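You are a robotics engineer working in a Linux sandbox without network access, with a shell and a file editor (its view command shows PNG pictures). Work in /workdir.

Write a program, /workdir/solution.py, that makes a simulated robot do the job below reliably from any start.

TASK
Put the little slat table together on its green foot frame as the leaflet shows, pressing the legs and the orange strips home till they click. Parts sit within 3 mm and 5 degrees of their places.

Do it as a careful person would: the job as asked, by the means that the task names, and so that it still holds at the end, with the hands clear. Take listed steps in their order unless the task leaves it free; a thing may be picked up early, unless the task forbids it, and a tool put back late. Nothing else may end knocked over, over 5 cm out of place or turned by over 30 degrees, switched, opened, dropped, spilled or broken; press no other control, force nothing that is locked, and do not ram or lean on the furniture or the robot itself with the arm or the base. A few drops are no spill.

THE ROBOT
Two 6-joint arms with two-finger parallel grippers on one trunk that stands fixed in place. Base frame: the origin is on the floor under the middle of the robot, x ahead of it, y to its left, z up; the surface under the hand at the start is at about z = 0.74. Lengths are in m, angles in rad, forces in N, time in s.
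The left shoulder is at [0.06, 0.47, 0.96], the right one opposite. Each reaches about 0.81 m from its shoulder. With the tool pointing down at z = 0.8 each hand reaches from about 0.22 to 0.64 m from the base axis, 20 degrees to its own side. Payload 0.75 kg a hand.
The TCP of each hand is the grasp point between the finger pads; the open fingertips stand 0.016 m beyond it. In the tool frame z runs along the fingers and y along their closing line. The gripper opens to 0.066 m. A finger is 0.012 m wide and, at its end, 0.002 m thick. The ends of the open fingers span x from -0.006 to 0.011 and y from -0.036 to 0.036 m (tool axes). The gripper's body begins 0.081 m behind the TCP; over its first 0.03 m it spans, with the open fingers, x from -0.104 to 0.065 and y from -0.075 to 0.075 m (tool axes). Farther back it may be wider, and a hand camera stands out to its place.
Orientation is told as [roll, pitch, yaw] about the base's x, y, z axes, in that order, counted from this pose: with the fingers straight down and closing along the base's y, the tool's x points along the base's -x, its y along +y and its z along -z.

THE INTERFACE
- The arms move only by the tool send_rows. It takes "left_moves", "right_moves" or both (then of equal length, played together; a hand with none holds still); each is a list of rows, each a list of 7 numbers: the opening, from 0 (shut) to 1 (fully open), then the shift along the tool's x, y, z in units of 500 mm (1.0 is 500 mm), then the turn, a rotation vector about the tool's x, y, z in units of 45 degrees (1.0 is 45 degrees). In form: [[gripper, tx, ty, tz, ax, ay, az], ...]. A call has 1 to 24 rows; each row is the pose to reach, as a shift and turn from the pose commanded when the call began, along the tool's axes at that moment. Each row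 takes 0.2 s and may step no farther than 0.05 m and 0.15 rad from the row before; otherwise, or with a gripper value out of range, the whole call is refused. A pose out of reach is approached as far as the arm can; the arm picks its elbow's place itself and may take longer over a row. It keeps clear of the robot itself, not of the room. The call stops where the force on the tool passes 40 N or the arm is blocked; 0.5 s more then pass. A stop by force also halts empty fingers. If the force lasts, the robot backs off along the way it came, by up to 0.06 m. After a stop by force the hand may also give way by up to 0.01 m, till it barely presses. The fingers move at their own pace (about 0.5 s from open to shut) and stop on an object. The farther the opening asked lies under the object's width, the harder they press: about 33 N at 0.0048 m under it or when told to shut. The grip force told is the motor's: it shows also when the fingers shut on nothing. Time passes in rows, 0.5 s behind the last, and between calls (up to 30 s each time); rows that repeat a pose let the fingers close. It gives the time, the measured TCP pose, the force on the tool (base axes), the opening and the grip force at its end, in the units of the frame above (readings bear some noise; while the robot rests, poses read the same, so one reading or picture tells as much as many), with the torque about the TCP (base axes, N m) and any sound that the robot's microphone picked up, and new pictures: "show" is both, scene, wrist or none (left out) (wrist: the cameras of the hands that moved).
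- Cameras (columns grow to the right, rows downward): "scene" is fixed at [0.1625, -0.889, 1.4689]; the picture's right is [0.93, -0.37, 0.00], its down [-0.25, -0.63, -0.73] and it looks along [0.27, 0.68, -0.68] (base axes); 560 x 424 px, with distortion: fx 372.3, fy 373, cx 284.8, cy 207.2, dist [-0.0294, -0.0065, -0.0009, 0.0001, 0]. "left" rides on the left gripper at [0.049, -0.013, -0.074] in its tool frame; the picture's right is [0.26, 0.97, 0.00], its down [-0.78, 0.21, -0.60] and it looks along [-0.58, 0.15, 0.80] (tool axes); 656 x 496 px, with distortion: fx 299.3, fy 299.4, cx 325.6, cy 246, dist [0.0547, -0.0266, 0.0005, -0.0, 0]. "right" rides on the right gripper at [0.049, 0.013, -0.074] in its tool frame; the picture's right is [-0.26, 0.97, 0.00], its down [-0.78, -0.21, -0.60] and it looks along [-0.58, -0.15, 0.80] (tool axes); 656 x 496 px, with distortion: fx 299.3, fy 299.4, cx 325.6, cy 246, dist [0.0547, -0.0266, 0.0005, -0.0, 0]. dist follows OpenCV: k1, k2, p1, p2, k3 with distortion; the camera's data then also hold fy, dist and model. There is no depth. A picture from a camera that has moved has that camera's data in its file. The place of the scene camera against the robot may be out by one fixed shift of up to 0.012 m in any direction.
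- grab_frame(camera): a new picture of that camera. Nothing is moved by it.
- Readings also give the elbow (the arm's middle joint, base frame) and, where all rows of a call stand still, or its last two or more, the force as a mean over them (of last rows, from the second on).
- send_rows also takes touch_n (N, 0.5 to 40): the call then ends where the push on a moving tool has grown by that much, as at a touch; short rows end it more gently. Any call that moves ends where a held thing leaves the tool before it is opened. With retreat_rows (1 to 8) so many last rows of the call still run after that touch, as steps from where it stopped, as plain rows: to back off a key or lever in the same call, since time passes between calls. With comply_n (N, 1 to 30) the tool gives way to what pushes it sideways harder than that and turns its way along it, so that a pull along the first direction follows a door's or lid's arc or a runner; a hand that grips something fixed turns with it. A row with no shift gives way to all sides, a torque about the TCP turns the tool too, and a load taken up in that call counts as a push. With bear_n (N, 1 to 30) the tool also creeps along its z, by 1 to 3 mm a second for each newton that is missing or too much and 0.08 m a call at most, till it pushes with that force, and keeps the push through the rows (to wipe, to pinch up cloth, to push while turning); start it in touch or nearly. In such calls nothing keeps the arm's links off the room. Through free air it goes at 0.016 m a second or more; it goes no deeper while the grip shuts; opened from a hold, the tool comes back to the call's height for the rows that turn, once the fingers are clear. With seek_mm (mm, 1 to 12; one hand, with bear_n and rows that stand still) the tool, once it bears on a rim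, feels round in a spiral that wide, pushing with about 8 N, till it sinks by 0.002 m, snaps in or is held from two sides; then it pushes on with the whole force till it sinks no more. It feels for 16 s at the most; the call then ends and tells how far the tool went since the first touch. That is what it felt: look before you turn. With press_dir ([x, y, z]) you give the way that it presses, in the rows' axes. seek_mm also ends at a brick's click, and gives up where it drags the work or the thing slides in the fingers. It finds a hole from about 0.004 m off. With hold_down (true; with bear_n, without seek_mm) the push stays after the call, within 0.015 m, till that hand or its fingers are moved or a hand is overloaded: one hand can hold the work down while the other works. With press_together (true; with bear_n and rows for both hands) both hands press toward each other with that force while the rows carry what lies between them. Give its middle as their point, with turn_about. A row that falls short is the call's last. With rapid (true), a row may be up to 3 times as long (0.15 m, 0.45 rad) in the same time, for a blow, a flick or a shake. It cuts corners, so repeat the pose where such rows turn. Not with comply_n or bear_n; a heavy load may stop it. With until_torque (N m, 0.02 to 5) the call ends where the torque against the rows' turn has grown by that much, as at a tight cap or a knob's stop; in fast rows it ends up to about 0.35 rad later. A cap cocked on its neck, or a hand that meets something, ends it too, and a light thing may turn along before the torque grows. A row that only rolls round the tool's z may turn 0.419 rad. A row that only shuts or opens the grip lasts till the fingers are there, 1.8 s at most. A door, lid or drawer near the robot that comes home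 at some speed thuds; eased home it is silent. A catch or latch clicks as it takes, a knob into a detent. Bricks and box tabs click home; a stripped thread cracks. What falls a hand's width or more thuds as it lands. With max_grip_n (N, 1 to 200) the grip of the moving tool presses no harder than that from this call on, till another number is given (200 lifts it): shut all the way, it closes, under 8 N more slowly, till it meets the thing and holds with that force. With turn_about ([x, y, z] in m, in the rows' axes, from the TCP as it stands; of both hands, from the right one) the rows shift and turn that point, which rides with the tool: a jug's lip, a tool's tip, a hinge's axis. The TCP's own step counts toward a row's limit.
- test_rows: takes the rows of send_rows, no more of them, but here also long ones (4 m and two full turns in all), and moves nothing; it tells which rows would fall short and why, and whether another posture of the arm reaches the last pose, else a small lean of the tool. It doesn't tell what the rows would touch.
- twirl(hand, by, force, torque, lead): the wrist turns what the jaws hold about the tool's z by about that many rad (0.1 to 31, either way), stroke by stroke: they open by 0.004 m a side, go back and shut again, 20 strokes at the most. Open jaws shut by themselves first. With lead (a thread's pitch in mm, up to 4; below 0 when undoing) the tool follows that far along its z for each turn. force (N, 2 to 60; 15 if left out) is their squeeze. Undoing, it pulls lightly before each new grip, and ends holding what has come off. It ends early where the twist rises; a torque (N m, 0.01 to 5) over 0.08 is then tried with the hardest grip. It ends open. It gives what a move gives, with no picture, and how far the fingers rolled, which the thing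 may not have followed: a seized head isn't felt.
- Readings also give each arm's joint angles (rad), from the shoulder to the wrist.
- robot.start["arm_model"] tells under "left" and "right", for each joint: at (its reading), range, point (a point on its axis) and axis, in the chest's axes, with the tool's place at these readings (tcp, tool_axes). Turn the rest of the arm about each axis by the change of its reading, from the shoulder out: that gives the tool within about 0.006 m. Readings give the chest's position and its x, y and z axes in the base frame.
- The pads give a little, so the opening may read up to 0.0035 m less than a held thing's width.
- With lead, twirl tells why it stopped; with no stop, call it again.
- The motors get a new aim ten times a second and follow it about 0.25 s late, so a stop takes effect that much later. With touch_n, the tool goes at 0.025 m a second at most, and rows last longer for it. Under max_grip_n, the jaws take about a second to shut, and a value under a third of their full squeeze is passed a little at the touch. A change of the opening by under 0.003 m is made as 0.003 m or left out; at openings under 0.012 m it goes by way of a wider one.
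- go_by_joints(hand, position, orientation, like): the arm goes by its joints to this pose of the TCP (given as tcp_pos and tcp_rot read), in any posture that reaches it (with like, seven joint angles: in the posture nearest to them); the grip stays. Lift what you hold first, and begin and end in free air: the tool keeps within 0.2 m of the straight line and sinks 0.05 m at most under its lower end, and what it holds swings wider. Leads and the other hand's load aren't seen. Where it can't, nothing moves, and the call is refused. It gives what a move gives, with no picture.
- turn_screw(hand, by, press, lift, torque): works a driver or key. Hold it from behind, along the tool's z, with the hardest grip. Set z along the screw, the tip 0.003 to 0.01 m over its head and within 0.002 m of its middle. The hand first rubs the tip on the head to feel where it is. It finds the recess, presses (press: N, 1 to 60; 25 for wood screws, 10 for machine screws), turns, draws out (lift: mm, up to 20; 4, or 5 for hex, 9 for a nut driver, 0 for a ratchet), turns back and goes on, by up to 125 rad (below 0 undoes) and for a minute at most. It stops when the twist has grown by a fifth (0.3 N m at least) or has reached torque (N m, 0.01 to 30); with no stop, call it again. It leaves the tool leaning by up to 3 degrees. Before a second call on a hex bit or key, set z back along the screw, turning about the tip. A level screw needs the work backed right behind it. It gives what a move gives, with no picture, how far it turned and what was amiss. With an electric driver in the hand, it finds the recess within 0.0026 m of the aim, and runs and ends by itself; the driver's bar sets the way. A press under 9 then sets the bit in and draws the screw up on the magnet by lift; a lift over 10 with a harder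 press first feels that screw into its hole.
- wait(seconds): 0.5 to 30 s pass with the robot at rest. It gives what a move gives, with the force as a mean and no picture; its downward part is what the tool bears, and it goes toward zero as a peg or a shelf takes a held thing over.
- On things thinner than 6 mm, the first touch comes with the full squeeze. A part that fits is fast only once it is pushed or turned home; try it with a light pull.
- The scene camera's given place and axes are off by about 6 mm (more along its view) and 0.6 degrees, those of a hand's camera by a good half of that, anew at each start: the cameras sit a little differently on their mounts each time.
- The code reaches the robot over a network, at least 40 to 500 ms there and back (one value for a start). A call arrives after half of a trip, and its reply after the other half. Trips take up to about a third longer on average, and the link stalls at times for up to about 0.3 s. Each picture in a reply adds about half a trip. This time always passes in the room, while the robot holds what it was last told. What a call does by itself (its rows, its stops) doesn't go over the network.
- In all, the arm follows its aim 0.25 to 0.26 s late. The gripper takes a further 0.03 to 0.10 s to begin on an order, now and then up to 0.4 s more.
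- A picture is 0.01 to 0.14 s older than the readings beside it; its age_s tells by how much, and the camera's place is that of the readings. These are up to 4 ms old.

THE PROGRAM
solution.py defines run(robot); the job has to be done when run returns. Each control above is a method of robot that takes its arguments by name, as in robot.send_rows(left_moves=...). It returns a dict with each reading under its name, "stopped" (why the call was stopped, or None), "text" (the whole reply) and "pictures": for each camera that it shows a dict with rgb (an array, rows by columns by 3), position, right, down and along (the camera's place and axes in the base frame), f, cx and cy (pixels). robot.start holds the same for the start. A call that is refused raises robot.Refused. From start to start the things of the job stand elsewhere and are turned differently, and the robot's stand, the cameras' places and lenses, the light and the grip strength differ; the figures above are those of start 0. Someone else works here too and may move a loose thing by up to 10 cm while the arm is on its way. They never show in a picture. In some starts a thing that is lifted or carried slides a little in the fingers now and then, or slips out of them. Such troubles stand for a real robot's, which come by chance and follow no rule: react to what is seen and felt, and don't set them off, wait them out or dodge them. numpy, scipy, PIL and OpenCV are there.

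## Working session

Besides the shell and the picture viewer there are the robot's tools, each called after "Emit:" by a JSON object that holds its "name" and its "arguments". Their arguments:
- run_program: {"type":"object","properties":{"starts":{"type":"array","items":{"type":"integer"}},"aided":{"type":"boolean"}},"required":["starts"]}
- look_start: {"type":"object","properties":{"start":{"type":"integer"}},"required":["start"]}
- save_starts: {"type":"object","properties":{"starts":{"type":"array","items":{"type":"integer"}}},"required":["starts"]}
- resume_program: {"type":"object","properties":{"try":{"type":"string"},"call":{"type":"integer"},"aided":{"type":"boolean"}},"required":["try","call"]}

Start 0 reads:
time_s: 0.0
left_tcp_pos: [0.3346, 0.1121, 0.9993]
left_tcp_rot: [0.017, 0.014, -0.005]
left_ft_force: [0.3, 0.3, -0.4]
left_torque: [0.04, -0.02, 0.01]
left_gripper_width: 0.066
left_grip_force: 0.1
left_joint angles: [0.916, 0.342, 0.0, 1.307, 0.0, 1.515, 0.909]
left_elbow: [0.1549, 0.346, 1.223]
right_tcp_pos: [0.377, -0.2304, 1.0118]
right_tcp_rot: [-0.012, 0.016, 0.005]
right_ft_force: [0.4, 0.1, -0.6]
right_torque: [0.0, -0.01, -0.02]
right_gripper_width: 0.066
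right_grip_force: 0.1
right_joint angles: [0.648, 0.15, 0.0, 1.543, 0.0, 1.47, 0.642]
right_elbow: [0.1431, -0.4071, 1.248]
chest position: [0.0002, 0.0, 0.9601]
chest axes: [[1.0, 0.0, 0.0], [0.0, 1.0, 0.0], [0.0, 0.0, 1.0]]
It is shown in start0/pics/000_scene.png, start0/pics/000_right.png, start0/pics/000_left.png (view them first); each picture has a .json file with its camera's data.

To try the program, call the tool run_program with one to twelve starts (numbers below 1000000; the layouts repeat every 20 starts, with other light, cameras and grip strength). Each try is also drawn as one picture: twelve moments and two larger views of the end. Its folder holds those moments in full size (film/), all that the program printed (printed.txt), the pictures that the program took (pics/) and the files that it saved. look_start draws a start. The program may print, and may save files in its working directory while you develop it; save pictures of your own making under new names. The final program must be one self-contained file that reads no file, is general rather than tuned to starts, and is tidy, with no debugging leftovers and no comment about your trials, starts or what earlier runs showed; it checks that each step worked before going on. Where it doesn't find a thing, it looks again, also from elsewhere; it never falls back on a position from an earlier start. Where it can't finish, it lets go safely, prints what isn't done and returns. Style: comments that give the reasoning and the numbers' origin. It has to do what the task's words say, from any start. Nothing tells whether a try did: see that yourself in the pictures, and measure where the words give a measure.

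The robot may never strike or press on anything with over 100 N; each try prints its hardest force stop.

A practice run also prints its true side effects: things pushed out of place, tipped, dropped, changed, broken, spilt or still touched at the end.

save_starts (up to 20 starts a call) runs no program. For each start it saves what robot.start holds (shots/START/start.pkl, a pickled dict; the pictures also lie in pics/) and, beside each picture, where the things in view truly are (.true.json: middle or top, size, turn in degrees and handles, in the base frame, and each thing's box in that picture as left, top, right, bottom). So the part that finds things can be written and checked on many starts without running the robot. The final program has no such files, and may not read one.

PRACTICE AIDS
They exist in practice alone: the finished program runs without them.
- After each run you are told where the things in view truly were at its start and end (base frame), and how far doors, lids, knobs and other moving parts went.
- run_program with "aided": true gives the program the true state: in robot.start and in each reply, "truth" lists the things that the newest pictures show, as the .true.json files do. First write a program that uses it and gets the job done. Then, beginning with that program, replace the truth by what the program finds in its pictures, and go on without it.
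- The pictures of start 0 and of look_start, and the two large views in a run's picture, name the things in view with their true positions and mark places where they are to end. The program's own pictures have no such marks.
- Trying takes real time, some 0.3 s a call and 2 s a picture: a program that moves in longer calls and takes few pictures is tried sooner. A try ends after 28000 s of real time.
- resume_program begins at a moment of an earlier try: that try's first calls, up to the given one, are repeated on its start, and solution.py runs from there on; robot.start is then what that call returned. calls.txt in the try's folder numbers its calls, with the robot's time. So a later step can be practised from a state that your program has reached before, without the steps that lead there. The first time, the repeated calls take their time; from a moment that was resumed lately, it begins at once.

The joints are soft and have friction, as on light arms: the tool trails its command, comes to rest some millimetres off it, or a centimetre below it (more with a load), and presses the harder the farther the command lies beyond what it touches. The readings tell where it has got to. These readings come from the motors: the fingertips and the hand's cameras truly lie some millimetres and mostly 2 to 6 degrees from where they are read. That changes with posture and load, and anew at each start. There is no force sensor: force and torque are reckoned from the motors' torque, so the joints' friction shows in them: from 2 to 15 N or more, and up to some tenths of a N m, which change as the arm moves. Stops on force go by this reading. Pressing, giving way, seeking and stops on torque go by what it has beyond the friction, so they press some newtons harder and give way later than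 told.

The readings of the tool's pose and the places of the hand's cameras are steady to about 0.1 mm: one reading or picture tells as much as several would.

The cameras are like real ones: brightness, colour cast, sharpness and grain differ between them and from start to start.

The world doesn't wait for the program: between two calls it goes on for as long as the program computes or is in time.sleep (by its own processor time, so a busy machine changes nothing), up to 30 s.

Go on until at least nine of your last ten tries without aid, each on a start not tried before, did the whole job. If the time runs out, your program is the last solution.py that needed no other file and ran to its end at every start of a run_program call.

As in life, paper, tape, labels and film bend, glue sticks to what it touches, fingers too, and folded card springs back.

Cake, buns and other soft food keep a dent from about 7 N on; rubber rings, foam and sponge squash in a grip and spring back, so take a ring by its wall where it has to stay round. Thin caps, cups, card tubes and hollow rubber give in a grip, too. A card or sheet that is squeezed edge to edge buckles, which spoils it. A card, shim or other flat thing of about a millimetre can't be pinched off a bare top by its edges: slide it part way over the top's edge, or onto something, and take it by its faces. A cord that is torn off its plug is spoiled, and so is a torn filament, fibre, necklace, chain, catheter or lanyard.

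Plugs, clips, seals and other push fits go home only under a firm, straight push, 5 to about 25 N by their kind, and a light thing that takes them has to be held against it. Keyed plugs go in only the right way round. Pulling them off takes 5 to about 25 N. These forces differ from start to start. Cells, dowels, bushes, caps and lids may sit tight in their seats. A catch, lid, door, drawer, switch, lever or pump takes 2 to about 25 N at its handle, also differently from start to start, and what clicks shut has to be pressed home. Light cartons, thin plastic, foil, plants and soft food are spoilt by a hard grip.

```bash
cd /workdir; ls -laR . | head -50; cat start0/pics/*.json; nproc; free -g; python3 -c "import cv2, scipy, numpy; print(cv2.__version__, scipy.__version__, numpy.__version__)"
```

```text
.:
total 16
drwxr-xr-x  4 agent agent 4096 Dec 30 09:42 .
drwxr-xr-x 22 root  root  4096 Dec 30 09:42 ..
drwxr-xr-x  2 agent agent 4096 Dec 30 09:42 pics
drwxr-xr-x  3 agent agent 4096 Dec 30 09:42 start0

./pics:
total 8
drwxr-xr-x 2 agent agent 4096 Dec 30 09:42 .
drwxr-xr-x 4 agent agent 4096 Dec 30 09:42 ..

./start0:
total 12
drwxr-xr-x 3 agent agent 4096 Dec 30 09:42 .
drwxr-xr-x 4 agent agent 4096 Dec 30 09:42 ..
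drwxr-xr-x 2 agent agent 4096 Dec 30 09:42 pics

./start0/pics:
total 1360
drwxr-xr-x 2 agent agent   4096 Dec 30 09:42 .
drwxr-xr-x 3 agent agent   4096 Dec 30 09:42 ..
-rw-r--r-- 1 agent agent    270 Jan  1  1970 000_left.json
-rw-r--r-- 1 agent agent 493495 Jan  1  1970 000_left.png
-rw-r--r-- 1 agent agent    275 Jan  1  1970 000_right.json
-rw-r--r-- 1 agent agent 445824 Jan  1  1970 000_right.png
-rw-r--r-- 1 agent agent    277 Jan  1  1970 000_scene.json
-rw-r--r-- 1 agent agent 427472 Jan  1  1970 000_scene.png
{"position": [0.2878, 0.0984, 1.0733], "right": [-0.251, 0.9678, 0.0215], "down": [0.7846, 0.1903, 0.5902], "along": [0.567, 0.1649, -0.807], "f": 299.3, "cx": 325.6, "cy": 246.0, "fy": 299.4, "dist": [0.0547, -0.0266, 0.0005, -0.0, 0], "model": "radial", "age_s": 0.02}{"position": [0.3293, -0.2171, 1.0863], "right": [0.2506, 0.9679, -0.0146], "down": [0.7863, -0.1947, 0.5864], "along": [0.5648, -0.1584, -0.81], "f": 299.3, "cx": 325.6, "cy": 246.0, "fy": 299.4, "dist": [0.0547, -0.0266, 0.0005, -0.0, 0], "model": "radial", "age_s": 0.028}{"position": [0.1625, -0.889, 1.4689], "right": [0.9285, -0.3714, 0.0], "down": [-0.2536, -0.634, -0.7306], "along": [0.2713, 0.6784, -0.6828], "f": 372.3, "cx": 284.8, "cy": 207.2, "fy": 373.0, "dist": [-0.0294, -0.0065, -0.0009, 0.0001, 0], "model": "radial", "age_s": 0.041}2
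               total        used        free      shared  buff/cache   available
Mem:               3           0           3           0           0           3
Swap:              0           0           0
4.12.0 1.16.1 2.3.5
```

View /workdir/start0/pics/000_scene.png

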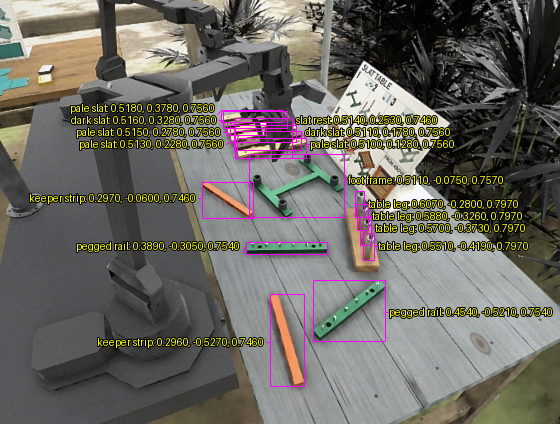

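View /workdir/start0/pics/000_right.png

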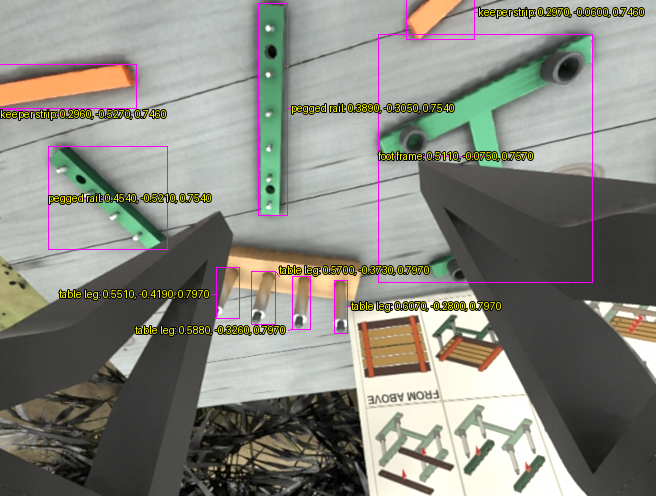

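View /workdir/start0/pics/000_left.png

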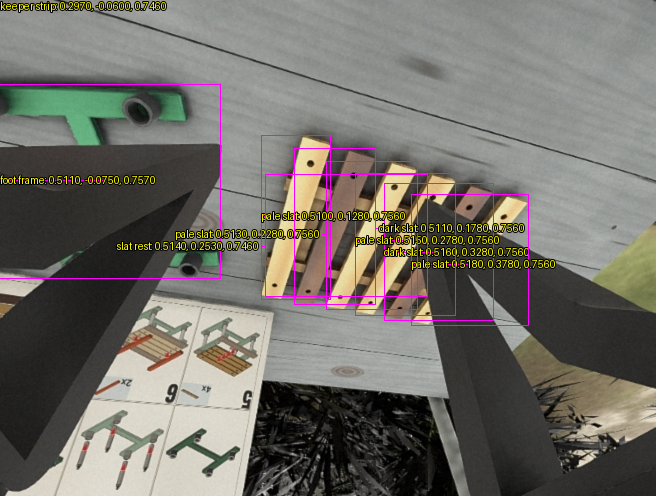

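Emit:
{"name": "save_starts", "arguments": {"starts": [0,1,2,3,4,5,6,7,8,9,10,11,12,13,14,15,16,17,18,19]}}

```text
shots/0: start.pkl, pics/000_scene.true.json, pics/000_right.true.json, pics/000_left.true.json
shots/1: start.pkl, pics/000_scene.true.json, pics/000_right.true.json, pics/000_left.true.json
shots/2: start.pkl, pics/000_scene.true.json, pics/000_right.true.json, pics/000_left.true.json
shots/3: start.pkl, pics/000_scene.true.json, pics/000_right.true.json, pics/000_left.true.json
shots/4: start.pkl, pics/000_scene.true.json, pics/000_right.true.json, pics/000_left.true.json
shots/5: start.pkl, pics/000_scene.true.json, pics/000_right.true.json, pics/000_left.true.json
shots/6: start.pkl, pics/000_scene.true.json, pics/000_right.true.json, pics/000_left.true.json
shots/7: start.pkl, pics/000_scene.true.json, pics/000_right.true.json, pics/000_left.true.json
shots/8: start.pkl, pics/000_scene.true.json, pics/000_right.true.json, pics/000_left.true.json
shots/9: start.pkl, pics/000_scene.true.json, pics/000_right.true.json, pics/000_left.true.json
shots/10: start.pkl, pics/000_scene.true.json, pics/000_right.true.json, pics/000_left.true.json
shots/11: start.pkl, pics/000_scene.true.json, pics/000_right.true.json, pics/000_left.true.json
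shots/12: start.pkl, pics/000_scene.true.json, pics/000_right.true.json, pics/000_left.true.json
shots/13: start.pkl, pics/000_scene.true.json, pics/000_right.true.json, pics/000_left.true.json
shots/14: start.pkl, pics/000_scene.true.json, pics/000_right.true.json, pics/000_left.true.json
shots/15: start.pkl, pics/000_scene.true.json, pics/000_right.true.json, pics/000_left.true.json
shots/16: start.pkl, pics/000_scene.true.json, pics/000_right.true.json, pics/000_left.true.json
shots/17: start.pkl, pics/000_scene.true.json, pics/000_right.true.json, pics/000_left.true.json
shots/18: start.pkl, pics/000_scene.true.json, pics/000_right.true.json, pics/000_left.true.json
shots/19: start.pkl, pics/000_scene.true.json, pics/000_right.true.json, pics/000_left.true.json
```

Emit:
{"name": "look_start", "arguments": {"start": 1}}

```text
time_s: 0.0
left_tcp_pos: [0.4284, 0.3513, 1.043]
left_tcp_rot: [0.009, 0.019, -0.003]
left_ft_force: [0.9, 0.6, 0.5]
left_torque: [-0.01, -0.05, -0.01]
left_gripper_width: 0.066
left_grip_force: 0.1
left_joint angles: [0.312, 0.106, 0.0, 1.494, -0.002, 1.562, 0.309]
left_elbow: [0.1471, 0.4421, 1.252]
right_tcp_pos: [0.3837, -0.6335, 1.0268]
right_tcp_rot: [0.012, 0.022, -0.003]
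right_ft_force: [-0.6, -0.3, 0.5]
right_torque: [0.04, 0.04, 0.03]
right_gripper_width: 0.066
right_grip_force: 0.1
right_joint angles: [-0.468, 0.033, 0.0, 1.642, 0.0, 1.492, -0.464]
right_elbow: [0.1222, -0.501, 1.2581]
chest position: [-0.0001, 0.0001, 0.96]
chest axes: [[1.0, -0.0002, 0.0], [0.0002, 1.0, 0.0], [0.0, 0.0, 1.0]]
pictures: runs/002_start1/pics/000_scene.png, runs/002_start1/pics/000_right.png, runs/002_start1/pics/000_left.png
```

```bash
cd /workdir; ls -R shots/0 runs; for c in scene right left; do cat shots/0/pics/000_$c.true.json; echo; done; python3 -c "
import pickle
d=pickle.load(open('shots/0/start.pkl','rb'))
for k,v in d.items():
    if k=='pictures':
        for c,p in v.items(): print(c,{a:(b if a!='rgb' else b.shape) for a,b in p.items()})
    else: print(k,repr(v))
"
```

```text
runs:
002_start1

runs/002_start1:
pics

runs/002_start1/pics:
000_left.json
000_left.png
000_right.json
000_right.png
000_scene.json
000_scene.png

shots/0:
pics
start.pkl

shots/0/pics:
000_left.json
000_left.png
000_left.true.json
000_right.json
000_right.png
000_right.true.json
000_scene.json
000_scene.png
000_scene.true.json
{"time_s": 0.0, "things": [{"name": "foot frame", "centre": [0.511, -0.075, 0.757], "size": [0.216, 0.2, 0.034], "yaw": 13.0, "tilt": 0, "foot_top_z": [0.74, 0.774], "box": [249, 154, 344, 217]}, {"name": "pegged rail", "centre": [0.389, -0.305, 0.754], "size": [0.022, 0.204, 0.028], "yaw": -111.0, "tilt": 0, "foot_top_z": [0.74, 0.768], "box": [246, 242, 327, 254]}, {"name": "pegged rail", "centre": [0.454, -0.521, 0.754], "size": [0.022, 0.204, 0.028], "yaw": -73.0, "tilt": 0, "foot_top_z": [0.74, 0.768], "box": [313, 280, 385, 341]}, {"name": "dark slat", "centre": [0.516, 0.328, 0.756], "size": [0.24, 0.03, 0.008], "yaw": -2.0, "tilt":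 0, "foot_top_z": [0.752, 0.76], "box": [223, 111, 287, 128]}, {"name": "pale slat", "centre": [0.518, 0.378, 0.756], "size": [0.24, 0.03, 0.008], "yaw": -2.0, "tilt": 0, "foot_top_z": [0.752, 0.76], "box": [221, 110, 282, 122]}, {"name": "pale slat", "centre": [0.515, 0.278, 0.756], "size": [0.24, 0.03, 0.008], "yaw": -2.0, "tilt": 0, "foot_top_z": [0.752, 0.76], "box": [227, 122, 266, 135]}, {"name": "pale slat", "centre": [0.513, 0.228, 0.756], "size": [0.24, 0.03, 0.008], "yaw": -2.0, "tilt": 0, "foot_top_z": [0.752, 0.76], "box": [230, 125, 296, 142]}, {"name": "pale slat", "centre": [0.51, 0.128, 0.756], "size": [0.24, 0.03, 0.008], "yaw": -2.0, "tilt": 0, "foot_top_z": [0.752, 0.76], "box": [237, 138, 306, 158]}, {"name": "dark slat", "centre": [0.511, 0.178, 0.756], "size": [0.24, 0.03, 0.008], "yaw": -2.0, "tilt": 0, "foot_top_z": [0.752, 0.76], "box": [234, 131, 301, 150]}, {"name": "table leg", "centre": [0.607, -0.28, 0.797], "size": [0.016, 0.016, 0.102], "yaw": -112.0, "tilt": 0, "foot_top_z": [0.746, 0.848], "box": [355, 191, 364, 217]}, {"name": "table leg", "centre": [0.588, -0.326, 0.797], "size": [0.016, 0.016, 0.102], "yaw": -112.0, "tilt": 0, "foot_top_z": [0.746, 0.848], "box": [357, 204, 368, 230]}, {"name": "table leg", "centre": [0.57, -0.373, 0.797], "size": [0.016, 0.016, 0.102], "yaw": -112.0, "tilt": 0, "foot_top_z": [0.746, 0.848], "box": [360, 217, 371, 245]}, {"name": "table leg", "centre": [0.551, -0.419, 0.797], "size": [0.016, 0.016, 0.102], "yaw": -112.0, "tilt": 0, "foot_top_z": [0.746, 0.848], "box": [363, 233, 374, 260]}, {"name": "keeper strip", "centre": [0.297, -0.06, 0.746], "size": [0.018, 0.204, 0.012], "yaw": 26.0, "tilt": 0, "foot_top_z": [0.74, 0.752], "box": [202, 182, 253, 218]}, {"name": "keeper strip", "centre": [0.296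, -0.527, 0.746], "size": [0.018, 0.204, 0.012], "yaw": -7.0, "tilt": 0, "foot_top_z": [0.74, 0.752], "box": [270, 294, 304, 386]}, {"name": "slat rest", "centre": [0.514, 0.253, 0.746], "size": [0.29, 0.136, 0.012], "yaw": -92.0, "tilt": 0, "foot_top_z": [0.74, 0.752], "box": [235, 118, 292, 158]}]}
{"time_s": 0.0, "things": [{"name": "foot frame", "centre": [0.511, -0.075, 0.757], "size": [0.216, 0.2, 0.034], "yaw": 13.0, "tilt": 0, "foot_top_z": [0.74, 0.774], "box": [378, 34, 592, 282]}, {"name": "pegged rail", "centre": [0.389, -0.305, 0.754], "size": [0.022, 0.204, 0.028], "yaw": -111.0, "tilt": 0, "foot_top_z": [0.74, 0.768], "box": [258, 3, 287, 215]}, {"name": "pegged rail", "centre": [0.454, -0.521, 0.754], "size": [0.022, 0.204, 0.028], "yaw": -73.0, "tilt": 0, "foot_top_z": [0.74, 0.768], "box": [48, 146, 167, 249]}, {"name": "dark slat", "centre": [0.516, 0.328, 0.756], "size": [0.24, 0.03, 0.008], "yaw": -2.0, "tilt": 0, "foot_top_z": [0.752, 0.76]}, {"name": "pale slat", "centre": [0.518, 0.378, 0.756], "size": [0.24, 0.03, 0.008], "yaw": -2.0, "tilt": 0, "foot_top_z": [0.752, 0.76]}, {"name": "pale slat", "centre": [0.515, 0.278, 0.756], "size": [0.24, 0.03, 0.008], "yaw": -2.0, "tilt": 0, "foot_top_z": [0.752, 0.76]}, {"name": "pale slat", "centre": [0.513, 0.228, 0.756], "size": [0.24, 0.03, 0.008], "yaw": -2.0, "tilt": 0, "foot_top_z": [0.752, 0.76]}, {"name": "pale slat", "centre": [0.51, 0.128, 0.756], "size": [0.24, 0.03, 0.008], "yaw": -2.0, "tilt": 0, "foot_top_z": [0.752, 0.76]}, {"name": "dark slat", "centre": [0.511, 0.178, 0.756], "size": [0.24, 0.03, 0.008], "yaw": -2.0, "tilt": 0, "foot_top_z": [0.752, 0.76]}, {"name": "table leg", "centre": [0.607, -0.28, 0.797], "size": [0.016, 0.016, 0.102], "yaw": -112.0, "tilt": 0, "foot_top_z": [0.746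, 0.848], "box": [334, 280, 347, 333]}, {"name": "table leg", "centre": [0.588, -0.326, 0.797], "size": [0.016, 0.016, 0.102], "yaw": -112.0, "tilt": 0, "foot_top_z": [0.746, 0.848], "box": [292, 276, 310, 329]}, {"name": "table leg", "centre": [0.57, -0.373, 0.797], "size": [0.016, 0.016, 0.102], "yaw": -112.0, "tilt": 0, "foot_top_z": [0.746, 0.848], "box": [251, 271, 275, 324]}, {"name": "table leg", "centre": [0.551, -0.419, 0.797], "size": [0.016, 0.016, 0.102], "yaw": -112.0, "tilt": 0, "foot_top_z": [0.746, 0.848], "box": [216, 267, 239, 318]}, {"name": "keeper strip", "centre": [0.297, -0.06, 0.746], "size": [0.018, 0.204, 0.012], "yaw": 26.0, "tilt": 0, "foot_top_z": [0.74, 0.752], "box": [406, -12, 474, 39]}, {"name": "keeper strip", "centre": [0.296, -0.527, 0.746], "size": [0.018, 0.204, 0.012], "yaw": -7.0, "tilt": 0, "foot_top_z": [0.74, 0.752], "box": [-11, 64, 136, 108]}, {"name": "slat rest", "centre": [0.514, 0.253, 0.746], "size": [0.29, 0.136, 0.012], "yaw": -92.0, "tilt": 0, "foot_top_z": [0.74, 0.752]}]}
{"time_s": 0.0, "things": [{"name": "foot frame", "centre": [0.511, -0.075, 0.757], "size": [0.216, 0.2, 0.034], "yaw": 13.0, "tilt": 0, "foot_top_z": [0.74, 0.774], "box": [-12, 84, 220, 278]}, {"name": "pegged rail", "centre": [0.389, -0.305, 0.754], "size": [0.022, 0.204, 0.028], "yaw": -111.0, "tilt": 0, "foot_top_z": [0.74, 0.768]}, {"name": "pegged rail", "centre": [0.454, -0.521, 0.754], "size": [0.022, 0.204, 0.028], "yaw": -73.0, "tilt": 0, "foot_top_z": [0.74, 0.768]}, {"name": "dark slat", "centre": [0.516, 0.328, 0.756], "size": [0.24, 0.03, 0.008], "yaw": -2.0, "tilt": 0, "foot_top_z": [0.752, 0.76], "box": [384, 183, 493, 320]}, {"name": "pale slat", "centre": [0.518, 0.378, 0.756], "size": [0.24, 0.03, 0.008], "yaw": -2.0, "tilt": 0,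 "foot_top_z": [0.752, 0.76], "box": [411, 194, 528, 325]}, {"name": "pale slat", "centre": [0.515, 0.278, 0.756], "size": [0.24, 0.03, 0.008], "yaw": -2.0, "tilt": 0, "foot_top_z": [0.752, 0.76], "box": [355, 173, 455, 315]}, {"name": "pale slat", "centre": [0.513, 0.228, 0.756], "size": [0.24, 0.03, 0.008], "yaw": -2.0, "tilt": 0, "foot_top_z": [0.752, 0.76], "box": [326, 161, 417, 309]}, {"name": "pale slat", "centre": [0.51, 0.128, 0.756], "size": [0.24, 0.03, 0.008], "yaw": -2.0, "tilt": 0, "foot_top_z": [0.752, 0.76], "box": [261, 135, 330, 299]}, {"name": "dark slat", "centre": [0.511, 0.178, 0.756], "size": [0.24, 0.03, 0.008], "yaw": -2.0, "tilt": 0, "foot_top_z": [0.752, 0.76], "box": [294, 148, 375, 304]}, {"name": "table leg", "centre": [0.607, -0.28, 0.797], "size": [0.016, 0.016, 0.102], "yaw": -112.0, "tilt": 0, "foot_top_z": [0.746, 0.848]}, {"name": "table leg", "centre": [0.588, -0.326, 0.797], "size": [0.016, 0.016, 0.102], "yaw": -112.0, "tilt": 0, "foot_top_z": [0.746, 0.848]}, {"name": "table leg", "centre": [0.57, -0.373, 0.797], "size": [0.016, 0.016, 0.102], "yaw": -112.0, "tilt": 0, "foot_top_z": [0.746, 0.848]}, {"name": "table leg", "centre": [0.551, -0.419, 0.797], "size": [0.016, 0.016, 0.102], "yaw": -112.0, "tilt": 0, "foot_top_z": [0.746, 0.848]}, {"name": "keeper strip", "centre": [0.297, -0.06, 0.746], "size": [0.018, 0.204, 0.012], "yaw": 26.0, "tilt": 0, "foot_top_z": [0.74, 0.752], "box": [-5, -8, 8, -3]}, {"name": "keeper strip", "centre": [0.296, -0.527, 0.746], "size": [0.018, 0.204, 0.012], "yaw": -7.0, "tilt": 0, "foot_top_z": [0.74, 0.752]}, {"name": "slat rest", "centre": [0.514, 0.253, 0.746], "size": [0.29, 0.136, 0.012], "yaw": -92.0, "tilt": 0, "foot_top_z": [0.74, 0.752], "box": [265, 174, 427, 296]}]}
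stopped None
text 'time_s: 0.0\nleft_tcp_pos: [0.3346, 0.1121, 0.9993]\nleft_tcp_rot: [0.017, 0.014, -0.005]\nleft_ft_force: [0.3, 0.3, -0.4]\nleft_torque: [0.04, -0.02, 0.01]\nleft_gripper_width: 0.066\nleft_grip_force: 0.1\nleft_joint angles: [0.916, 0.342, 0.0, 1.307, 0.0, 1.515, 0.909]\nleft_elbow: [0.1549, 0.346, 1.223]\nright_tcp_pos: [0.377, -0.2304, 1.0118]\nright_tcp_rot: [-0.012, 0.016, 0.005]\nright_ft_force: [0.4, 0.1, -0.6]\nright_torque: [0.0, -0.01, -0.02]\nright_gripper_width: 0.066\nright_grip_force: 0.1\nright_joint angles: [0.648, 0.15, 0.0, 1.543, 0.0, 1.47, 0.642]\nright_elbow: [0.1431, -0.4071, 1.248]\nchest position: [0.0002, 0.0, 0.9601]\nchest axes: [[1.0, 0.0, 0.0], [0.0, 1.0, 0.0], [0.0, 0.0, 1.0]]'
time_s 0.0
left_tcp_pos [0.3346, 0.1121, 0.9993]
left_tcp_rot [0.017, 0.014, -0.005]
left_ft_force [0.3, 0.3, -0.4]
left_torque [0.04, -0.02, 0.01]
left_gripper_width 0.066
left_grip_force 0.1
left_joint angles [0.916, 0.342, 0.0, 1.307, 0.0, 1.515, 0.909]
left_elbow [0.1549, 0.346, 1.223]
right_tcp_pos [0.377, -0.2304, 1.0118]
right_tcp_rot [-0.012, 0.016, 0.005]
right_ft_force [0.4, 0.1, -0.6]
right_torque [0.0, -0.01, -0.02]
right_gripper_width 0.066
right_grip_force 0.1
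right_joint angles [0.648, 0.15, 0.0, 1.543, 0.0, 1.47, 0.642]
right_elbow [0.1431, -0.4071, 1.248]
chest position [0.0002, 0.0, 0.9601]
chest axes [[1.0, 0.0, 0.0], [0.0, 1.0, 0.0], [0.0, 0.0, 1.0]]
scene {'position': array([ 0.1625, -0.889 ,  1.4689]), 'right': array([ 0.9285, -0.3714,  0.    ]), 'down': array([-0.2536, -0.634 , -0.7306]), 'along': array([ 0.2713,  0.6784, -0.6828]), 'f': 372.3, 'cx': 284.8, 'cy': 207.2, 'fy': 373.0, 'dist': array([-0.0294, -0.0065, -0.0009,  0.0001,  0.    ]), 'model': 'radial', 'age_s': 0.041, 'rgb': (424, 560, 3)}
right {'position': array([ 0.3293, -0.2171,  1.0863]), 'right': array([ 0.2506,  0.9679, -0.0146]), 'down': array([ 0.7863, -0.1947,  0.5864]), 'along': array([ 0.5648, -0.1584, -0.81  ]), 'f': 299.3, 'cx': 325.6, 'cy': 246.0, 'fy': 299.4, 'dist': array([ 0.0547, -0.0266,  0.0005, -0.    ,  0.    ]), 'model': 'radial', 'age_s': 0.028, 'rgb': (496, 656, 3)}
left {'position': array([0.2878, 0.0984, 1.0733]), 'right': array([-0.251 ,  0.9678,  0.0215]), 'down': array([0.7846, 0.1903, 0.5902]), 'along': array([ 0.567 ,  0.1649, -0.807 ]), 'f': 299.3, 'cx': 325.6, 'cy': 246.0, 'fy': 299.4, 'dist': array([ 0.0547, -0.0266,  0.0005, -0.    ,  0.    ]), 'model': 'radial', 'age_s': 0.02, 'rgb': (496, 656, 3)}
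arm_model {'left': {'at': [0.91595, 0.34174, 0.0, 1.30795, 0.00052, 1.51442, 0.90967], 'range': [[-3.05433, 3.05433], [-1.81514, 1.22173], [0.0, 0.0], [0.03491, 3.10669], [-3.05433, 3.05433], [-1.8326, 2.19911], [-3.05433, 3.05433]], 'point': [[0.06, 0.47, -0.048], [0.06, 0.47, 0.0], [0.06, 0.47, 0.0], [0.1554, 0.3457, 0.2627], [0.2768, 0.1876, 0.2469], [0.3375, 0.1085, 0.239], [0.3361, 0.1104, 0.1343]], 'axis': [[0.0, 0.0, -1.0], [0.7932, 0.609, 0.0], [0.0, 0.0, 0.0], [0.7932, 0.609, 0.0], [-0.6071, 0.7907, 0.0789], [0.7932, 0.609, -0.0004], [0.0141, -0.0176, 0.9997]], 'slides': [False, False, False, False, False, False, False], 'tcp': [0.3348, 0.1121, 0.0393], 'tool_axes': [[-0.9999, 0.0055, 0.0134], [0.0057, 0.9998, 0.0176], [-0.0133, 0.0176, -0.9998]]}, 'right': {'at': [0.64752, 0.14992, 0.0, 1.54217, 0.0, 1.47009, 0.64176], 'range': [[-3.05433, 3.05433], [-1.81514, 1.22173], [0.0, 0.0], [0.03491, 3.10669], [-3.05433, 3.05433], [-1.8326, 2.19911], [-3.05433, 3.05433]], 'point': [[0.06, -0.47, -0.0481], [0.06, -0.47, 0.0], [0.06, -0.47, 0.0], [0.1427, -0.4075, 0.2877], [0.301, -0.2877, 0.2635], [0.3802, -0.2278, 0.2514], [0.3785, -0.2291, 0.1467]], 'axis': [[0.0, 0.0, 1.0], [-0.6032, 0.7976, 0.0], [0.0, 0.0, 0.0], [-0.6032, 0.7976, 0.0], [0.7917, 0.5988, -0.121], [-0.6032, 0.7976, 0.0], [-0.0164, -0.0124, -0.9998]], 'slides': [False, False, False, False, False, False, False], 'tcp': [0.377, -0.2303, 0.0517], 'tool_axes': [[-0.9999, -0.0048, 0.0157], [-0.005, 0.9999, -0.0124], [-0.0156, -0.0124, -0.9998]]}}
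```

View /workdir/runs/002_start1/pics/000_scene.png

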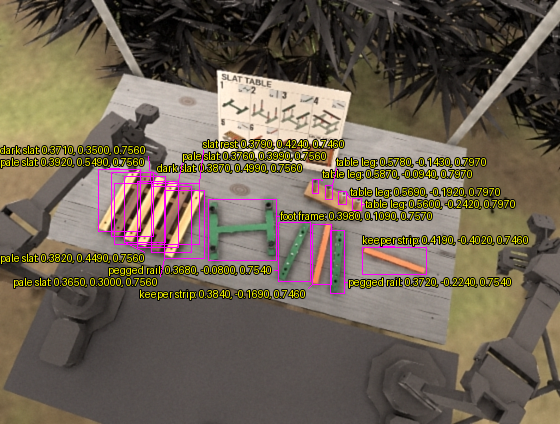

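```bash
cd /workdir; mkdir -p dev v; cat > dev/mont.py <<'E'
import pickle, numpy as np, cv2, json
for cam in ['scene']:
  for g in range(5):
    ims=[]
    for s in range(g*4,g*4+4):
        d=pickle.load(open(f'shots/{s}/start.pkl','rb'))
        im=d['pictures'][cam]['rgb'][:,:,::-1].copy()
        im=cv2.resize(im,(840,636),interpolation=cv2.INTER_CUBIC)
        cv2.putText(im,str(s),(10,30),0,1,(0,255,255),2)
        ims.append(im)
    cv2.imwrite(f'v/m_{cam}_{g}.png',np.vstack([np.hstack(ims[:2]),np.hstack(ims[2:])]))
for s in range(20):
    d=pickle.load(open(f'shots/{s}/start.pkl','rb'))
    t=json.load(open(f'shots/{s}/pics/000_scene.true.json'))['things']
    p=d['pictures']
    print('==',s,'cam',p['scene']['position'],p['scene']['f'],p['scene']['rgb'].shape,p['left']['f'],p['left']['rgb'].shape,'L',d['left_tcp_pos'],'R',d['right_tcp_pos'],d['arm_model']['left']['point'][1],d['chest position'])
    for x in t: print('   ',x['name'],x['centre'],x['size'],x['yaw'])
E
python3 dev/mont.py > v/layouts.txt; grep -E "==" v/layouts.txt; grep -E "==|frame|rest" v/layouts.txt | cut -c1-90
```

```text
== 0 cam [ 0.1625 -0.889   1.4689] 372.3 (424, 560, 3) 299.3 (496, 656, 3) L [0.3346, 0.1121, 0.9993] R [0.377, -0.2304, 1.0118] [0.06, 0.47, 0.0] [0.0002, 0.0, 0.9601]
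== 1 cam [ 0.0905 -0.1358  1.9437] 373.0 (424, 560, 3) 299.3 (496, 656, 3) L [0.4284, 0.3513, 1.043] R [0.3837, -0.6335, 1.0268] [0.06, 0.47, 0.0] [-0.0001, 0.0001, 0.96]
== 2 cam [-0.0063  0.1328  2.2724] 557.2 (424, 560, 3) 299.3 (496, 656, 3) L [0.2669, 0.1126, 1.0791] R [0.413, -0.7683, 0.9707] [0.06, 0.47, 0.0] [-0.0, -0.0002, 0.96]
== 3 cam [ 0.0374 -0.3408  2.1084] 557.2 (424, 560, 3) 299.3 (496, 656, 3) L [0.3116, 0.1685, 1.0807] R [0.3843, -0.1613, 0.9738] [0.06, 0.47, 0.0] [0.0001, -0.0, 0.9601]
== 4 cam [0.2573 0.223  1.8248] 395.3 (424, 560, 3) 299.3 (496, 656, 3) L [0.2852, 0.048, 1.0758] R [0.4407, -0.3142, 1.0084] [0.06, 0.47, 0.0] [0.0001, -0.0001, 0.9598]
== 5 cam [ 0.0198 -0.2216  1.8263] 475.8 (424, 560, 3) 299.3 (496, 656, 3) L [0.3368, 0.1065, 1.0152] R [0.3206, -0.1484, 1.005] [0.06, 0.47, 0.0] [0.0, -0.0, 0.9599]
== 6 cam [ 0.0078 -0.0766  2.1749] 557.2 (424, 560, 3) 299.3 (496, 656, 3) L [0.3347, 0.1127, 1.0199] R [0.3517, -0.2258, 0.9767] [0.06, 0.47, 0.0] [0.0001, 0.0, 0.96]
== 7 cam [ 0.0844 -0.2401  1.8123] 468.7 (424, 560, 3) 299.3 (496, 656, 3) L [0.3453, 0.0701, 1.0159] R [0.3563, -0.2173, 1.04] [0.06, 0.47, 0.0] [-0.0002, 0.0, 0.96]
== 8 cam [-0.0788  1.0977  2.1413] 557.2 (424, 560, 3) 299.3 (496, 656, 3) L [0.3948, 0.2407, 1.0114] R [0.3409, -0.0884, 1.024] [0.06, 0.47, 0.0] [0.0001, 0.0, 0.9601]
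== 9 cam [-0.3548 -1.1021  2.0087] 557.2 (424, 560, 3) 299.3 (496, 656, 3) L [0.3412, 0.2418, 1.0362] R [0.3422, -0.0807, 0.9755] [0.06, 0.47, 0.0] [0.0001, -0.0001, 0.9602]
== 10 cam [-0.1113 -0.9291  1.9076] 557.2 (424, 560, 3) 299.3 (496, 656, 3) L [0.3582, 0.2161, 1.0205] R [0.338, -0.702, 1.0267] [0.06, 0.47, 0.0] [0.0, -0.0, 0.96]
== 11 cam [ 0.0905 -0.264   2.2656] 557.2 (424, 560, 3) 299.3 (496, 656, 3) L [0.407, 0.2529, 1.0133] R [0.346, -0.6937, 1.0581] [0.06, 0.47, 0.0] [-0.0002, -0.0001, 0.96]
== 12 cam [-0.016  -0.1863  2.1617] 557.2 (424, 560, 3) 299.3 (496, 656, 3) L [0.322, 0.1467, 1.054] R [0.3253, -0.1374, 1.0487] [0.06, 0.47, 0.0] [0.0001, 0.0, 0.9601]
== 13 cam [ 0.0066 -0.0997  1.8562] 512.4 (424, 560, 3) 299.3 (496, 656, 3) L [0.3928, 0.1396, 0.9735] R [0.3187, -0.1529, 1.0249] [0.06, 0.47, 0.0] [0.0002, -0.0001, 0.9602]
== 14 cam [ 0.079  -0.1177  1.8168] 450.1 (424, 560, 3) 299.3 (496, 656, 3) L [0.3444, 0.2378, 1.0805] R [0.3476, -0.0512, 0.9937] [0.06, 0.47, 0.0] [0.0002, 0.0, 0.9599]
== 15 cam [ 0.0358 -0.2058  2.1558] 557.2 (424, 560, 3) 299.3 (496, 656, 3) L [0.3999, 0.2296, 0.9846] R [0.3782, -0.1762, 0.9789] [0.06, 0.47, 0.0] [0.0001, 0.0002, 0.9599]
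== 16 cam [0.045  0.0868 1.8131] 503.2 (424, 560, 3) 299.3 (496, 656, 3) L [0.3155, 0.1609, 1.0432] R [0.312, -0.1661, 1.0721] [0.06, 0.47, 0.0] [-0.0002, 0.0001, 0.9599]
== 17 cam [-0.3006 -1.3328  1.7646] 557.2 (424, 560, 3) 299.3 (496, 656, 3) L [0.3742, 0.1853, 1.0149] R [0.3206, -0.1487, 1.0537] [0.06, 0.47, 0.0] [-0.0, -0.0, 0.9599]
== 18 cam [ 0.0512 -0.2195  1.8153] 498.4 (424, 560, 3) 299.3 (496, 656, 3) L [0.3451, 0.0748, 1.0267] R [0.3624, -0.2726, 1.0168] [0.06, 0.47, 0.0] [0.0, 0.0001, 0.9598]
== 19 cam [ 0.1277 -0.1764  1.8349] 502.2 (424, 560, 3) 299.3 (496, 656, 3) L [0.3773, 0.2758, 0.9926] R [0.3414, -0.087, 1.0203] [0.06, 0.47, 0.0] [-0.0001, -0.0, 0.9601]
== 0 cam [ 0.1625 -0.889   1.4689] 372.3 (424, 560, 3) 299.3 (496, 656, 3) L [0.3346, 0.11
    foot frame [0.511, -0.075, 0.757] [0.216, 0.2, 0.034] 13.0
    slat rest [0.514, 0.253, 0.746] [0.29, 0.136, 0.012] -92.0
== 1 cam [ 0.0905 -0.1358  1.9437] 373.0 (424, 560, 3) 299.3 (496, 656, 3) L [0.4284, 0.35
    foot frame [0.398, 0.109, 0.757] [0.216, 0.2, 0.034] 109.0
    slat rest [0.379, 0.424, 0.746] [0.29, 0.136, 0.012] -96.0
== 2 cam [-0.0063  0.1328  2.2724] 557.2 (424, 560, 3) 299.3 (496, 656, 3) L [0.2669, 0.11
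    foot frame [0.472, -0.013, 0.757] [0.216, 0.2, 0.034] 94.0
    slat rest [0.377, 0.306, 0.746] [0.29, 0.136, 0.012] -84.0
== 3 cam [ 0.0374 -0.3408  2.1084] 557.2 (424, 560, 3) 299.3 (496, 656, 3) L [0.3116, 0.16
    foot frame [0.454, 0.027, 0.757] [0.216, 0.2, 0.034] 174.0
== 4 cam [0.2573 0.223  1.8248] 395.3 (424, 560, 3) 299.3 (496, 656, 3) L [0.2852, 0.048, 
    foot frame [0.469, -0.09, 0.757] [0.216, 0.2, 0.034] -92.0
== 5 cam [ 0.0198 -0.2216  1.8263] 475.8 (424, 560, 3) 299.3 (496, 656, 3) L [0.3368, 0.10
    foot frame [0.325, -0.043, 0.757] [0.216, 0.2, 0.034] 1.0
== 6 cam [ 0.0078 -0.0766  2.1749] 557.2 (424, 560, 3) 299.3 (496, 656, 3) L [0.3347, 0.11
    foot frame [0.417, -0.085, 0.757] [0.216, 0.2, 0.034] -1.0
== 7 cam [ 0.0844 -0.2401  1.8123] 468.7 (424, 560, 3) 299.3 (496, 656, 3) L [0.3453, 0.07
    foot frame [0.435, -0.07, 0.757] [0.216, 0.2, 0.034] -90.0
    slat rest [0.407, 0.213, 0.746] [0.29, 0.136, 0.012] -98.0
== 8 cam [-0.0788  1.0977  2.1413] 557.2 (424, 560, 3) 299.3 (496, 656, 3) L [0.3948, 0.24
    foot frame [0.518, 0.019, 0.757] [0.216, 0.2, 0.034] -105.0
    slat rest [0.416, 0.327, 0.746] [0.29, 0.136, 0.012] -79.0
== 9 cam [-0.3548 -1.1021  2.0087] 557.2 (424, 560, 3) 299.3 (496, 656, 3) L [0.3412, 0.24
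    foot frame [0.376, 0.03, 0.757] [0.216, 0.2, 0.034] -114.0
== 10 cam [-0.1113 -0.9291  1.9076] 557.2 (424, 560, 3) 299.3 (496, 656, 3) L [0.3582, 0.2
    foot frame [0.481, 0.019, 0.757] [0.216, 0.2, 0.034] -100.0
    slat rest [0.5, 0.325, 0.746] [0.29, 0.136, 0.012] -105.0
== 11 cam [ 0.0905 -0.264   2.2656] 557.2 (424, 560, 3) 299.3 (496, 656, 3) L [0.407, 0.25
    foot frame [0.501, 0.023, 0.757] [0.216, 0.2, 0.034] 97.0
    slat rest [0.564, 0.354, 0.746] [0.29, 0.136, 0.012] -93.0
== 12 cam [-0.016  -0.1863  2.1617] 557.2 (424, 560, 3) 299.3 (496, 656, 3) L [0.322, 0.14
    foot frame [0.492, 0.028, 0.757] [0.216, 0.2, 0.034] -63.0
    slat rest [0.391, 0.343, 0.746] [0.29, 0.136, 0.012] -97.0
== 13 cam [ 0.0066 -0.0997  1.8562] 512.4 (424, 560, 3) 299.3 (496, 656, 3) L [0.3928, 0.1
    foot frame [0.339, -0.071, 0.757] [0.216, 0.2, 0.034] -13.0
    slat rest [0.363, 0.278, 0.746] [0.29, 0.136, 0.012] -76.0
== 14 cam [ 0.079  -0.1177  1.8168] 450.1 (424, 560, 3) 299.3 (496, 656, 3) L [0.3444, 0.2
    foot frame [0.472, 0.079, 0.757] [0.216, 0.2, 0.034] -11.0
== 15 cam [ 0.0358 -0.2058  2.1558] 557.2 (424, 560, 3) 299.3 (496, 656, 3) L [0.3999, 0.2
    foot frame [0.456, -0.009, 0.757] [0.216, 0.2, 0.034] -177.0
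    slat rest [0.357, 0.298, 0.746] [0.29, 0.136, 0.012] -77.0
== 16 cam [0.045  0.0868 1.8131] 503.2 (424, 560, 3) 299.3 (496, 656, 3) L [0.3155, 0.1609
    foot frame [0.303, -0.068, 0.757] [0.216, 0.2, 0.034] 180.0
    slat rest [0.351, 0.247, 0.746] [0.29, 0.136, 0.012] -101.0
== 17 cam [-0.3006 -1.3328  1.7646] 557.2 (424, 560, 3) 299.3 (496, 656, 3) L [0.3742, 0.1
    foot frame [0.412, -0.018, 0.757] [0.216, 0.2, 0.034] 20.0
    slat rest [0.422, 0.299, 0.746] [0.29, 0.136, 0.012] -101.0
== 18 cam [ 0.0512 -0.2195  1.8153] 498.4 (424, 560, 3) 299.3 (496, 656, 3) L [0.3451, 0.0
    foot frame [0.382, -0.126, 0.757] [0.216, 0.2, 0.034] -99.0
    slat rest [0.392, 0.202, 0.746] [0.29, 0.136, 0.012] -103.0
== 19 cam [ 0.1277 -0.1764  1.8349] 502.2 (424, 560, 3) 299.3 (496, 656, 3) L [0.3773, 0.2
    foot frame [0.414, 0.071, 0.757] [0.216, 0.2, 0.034] -80.0
    slat rest [0.334, 0.387, 0.746] [0.29, 0.136, 0.012] -86.0
```

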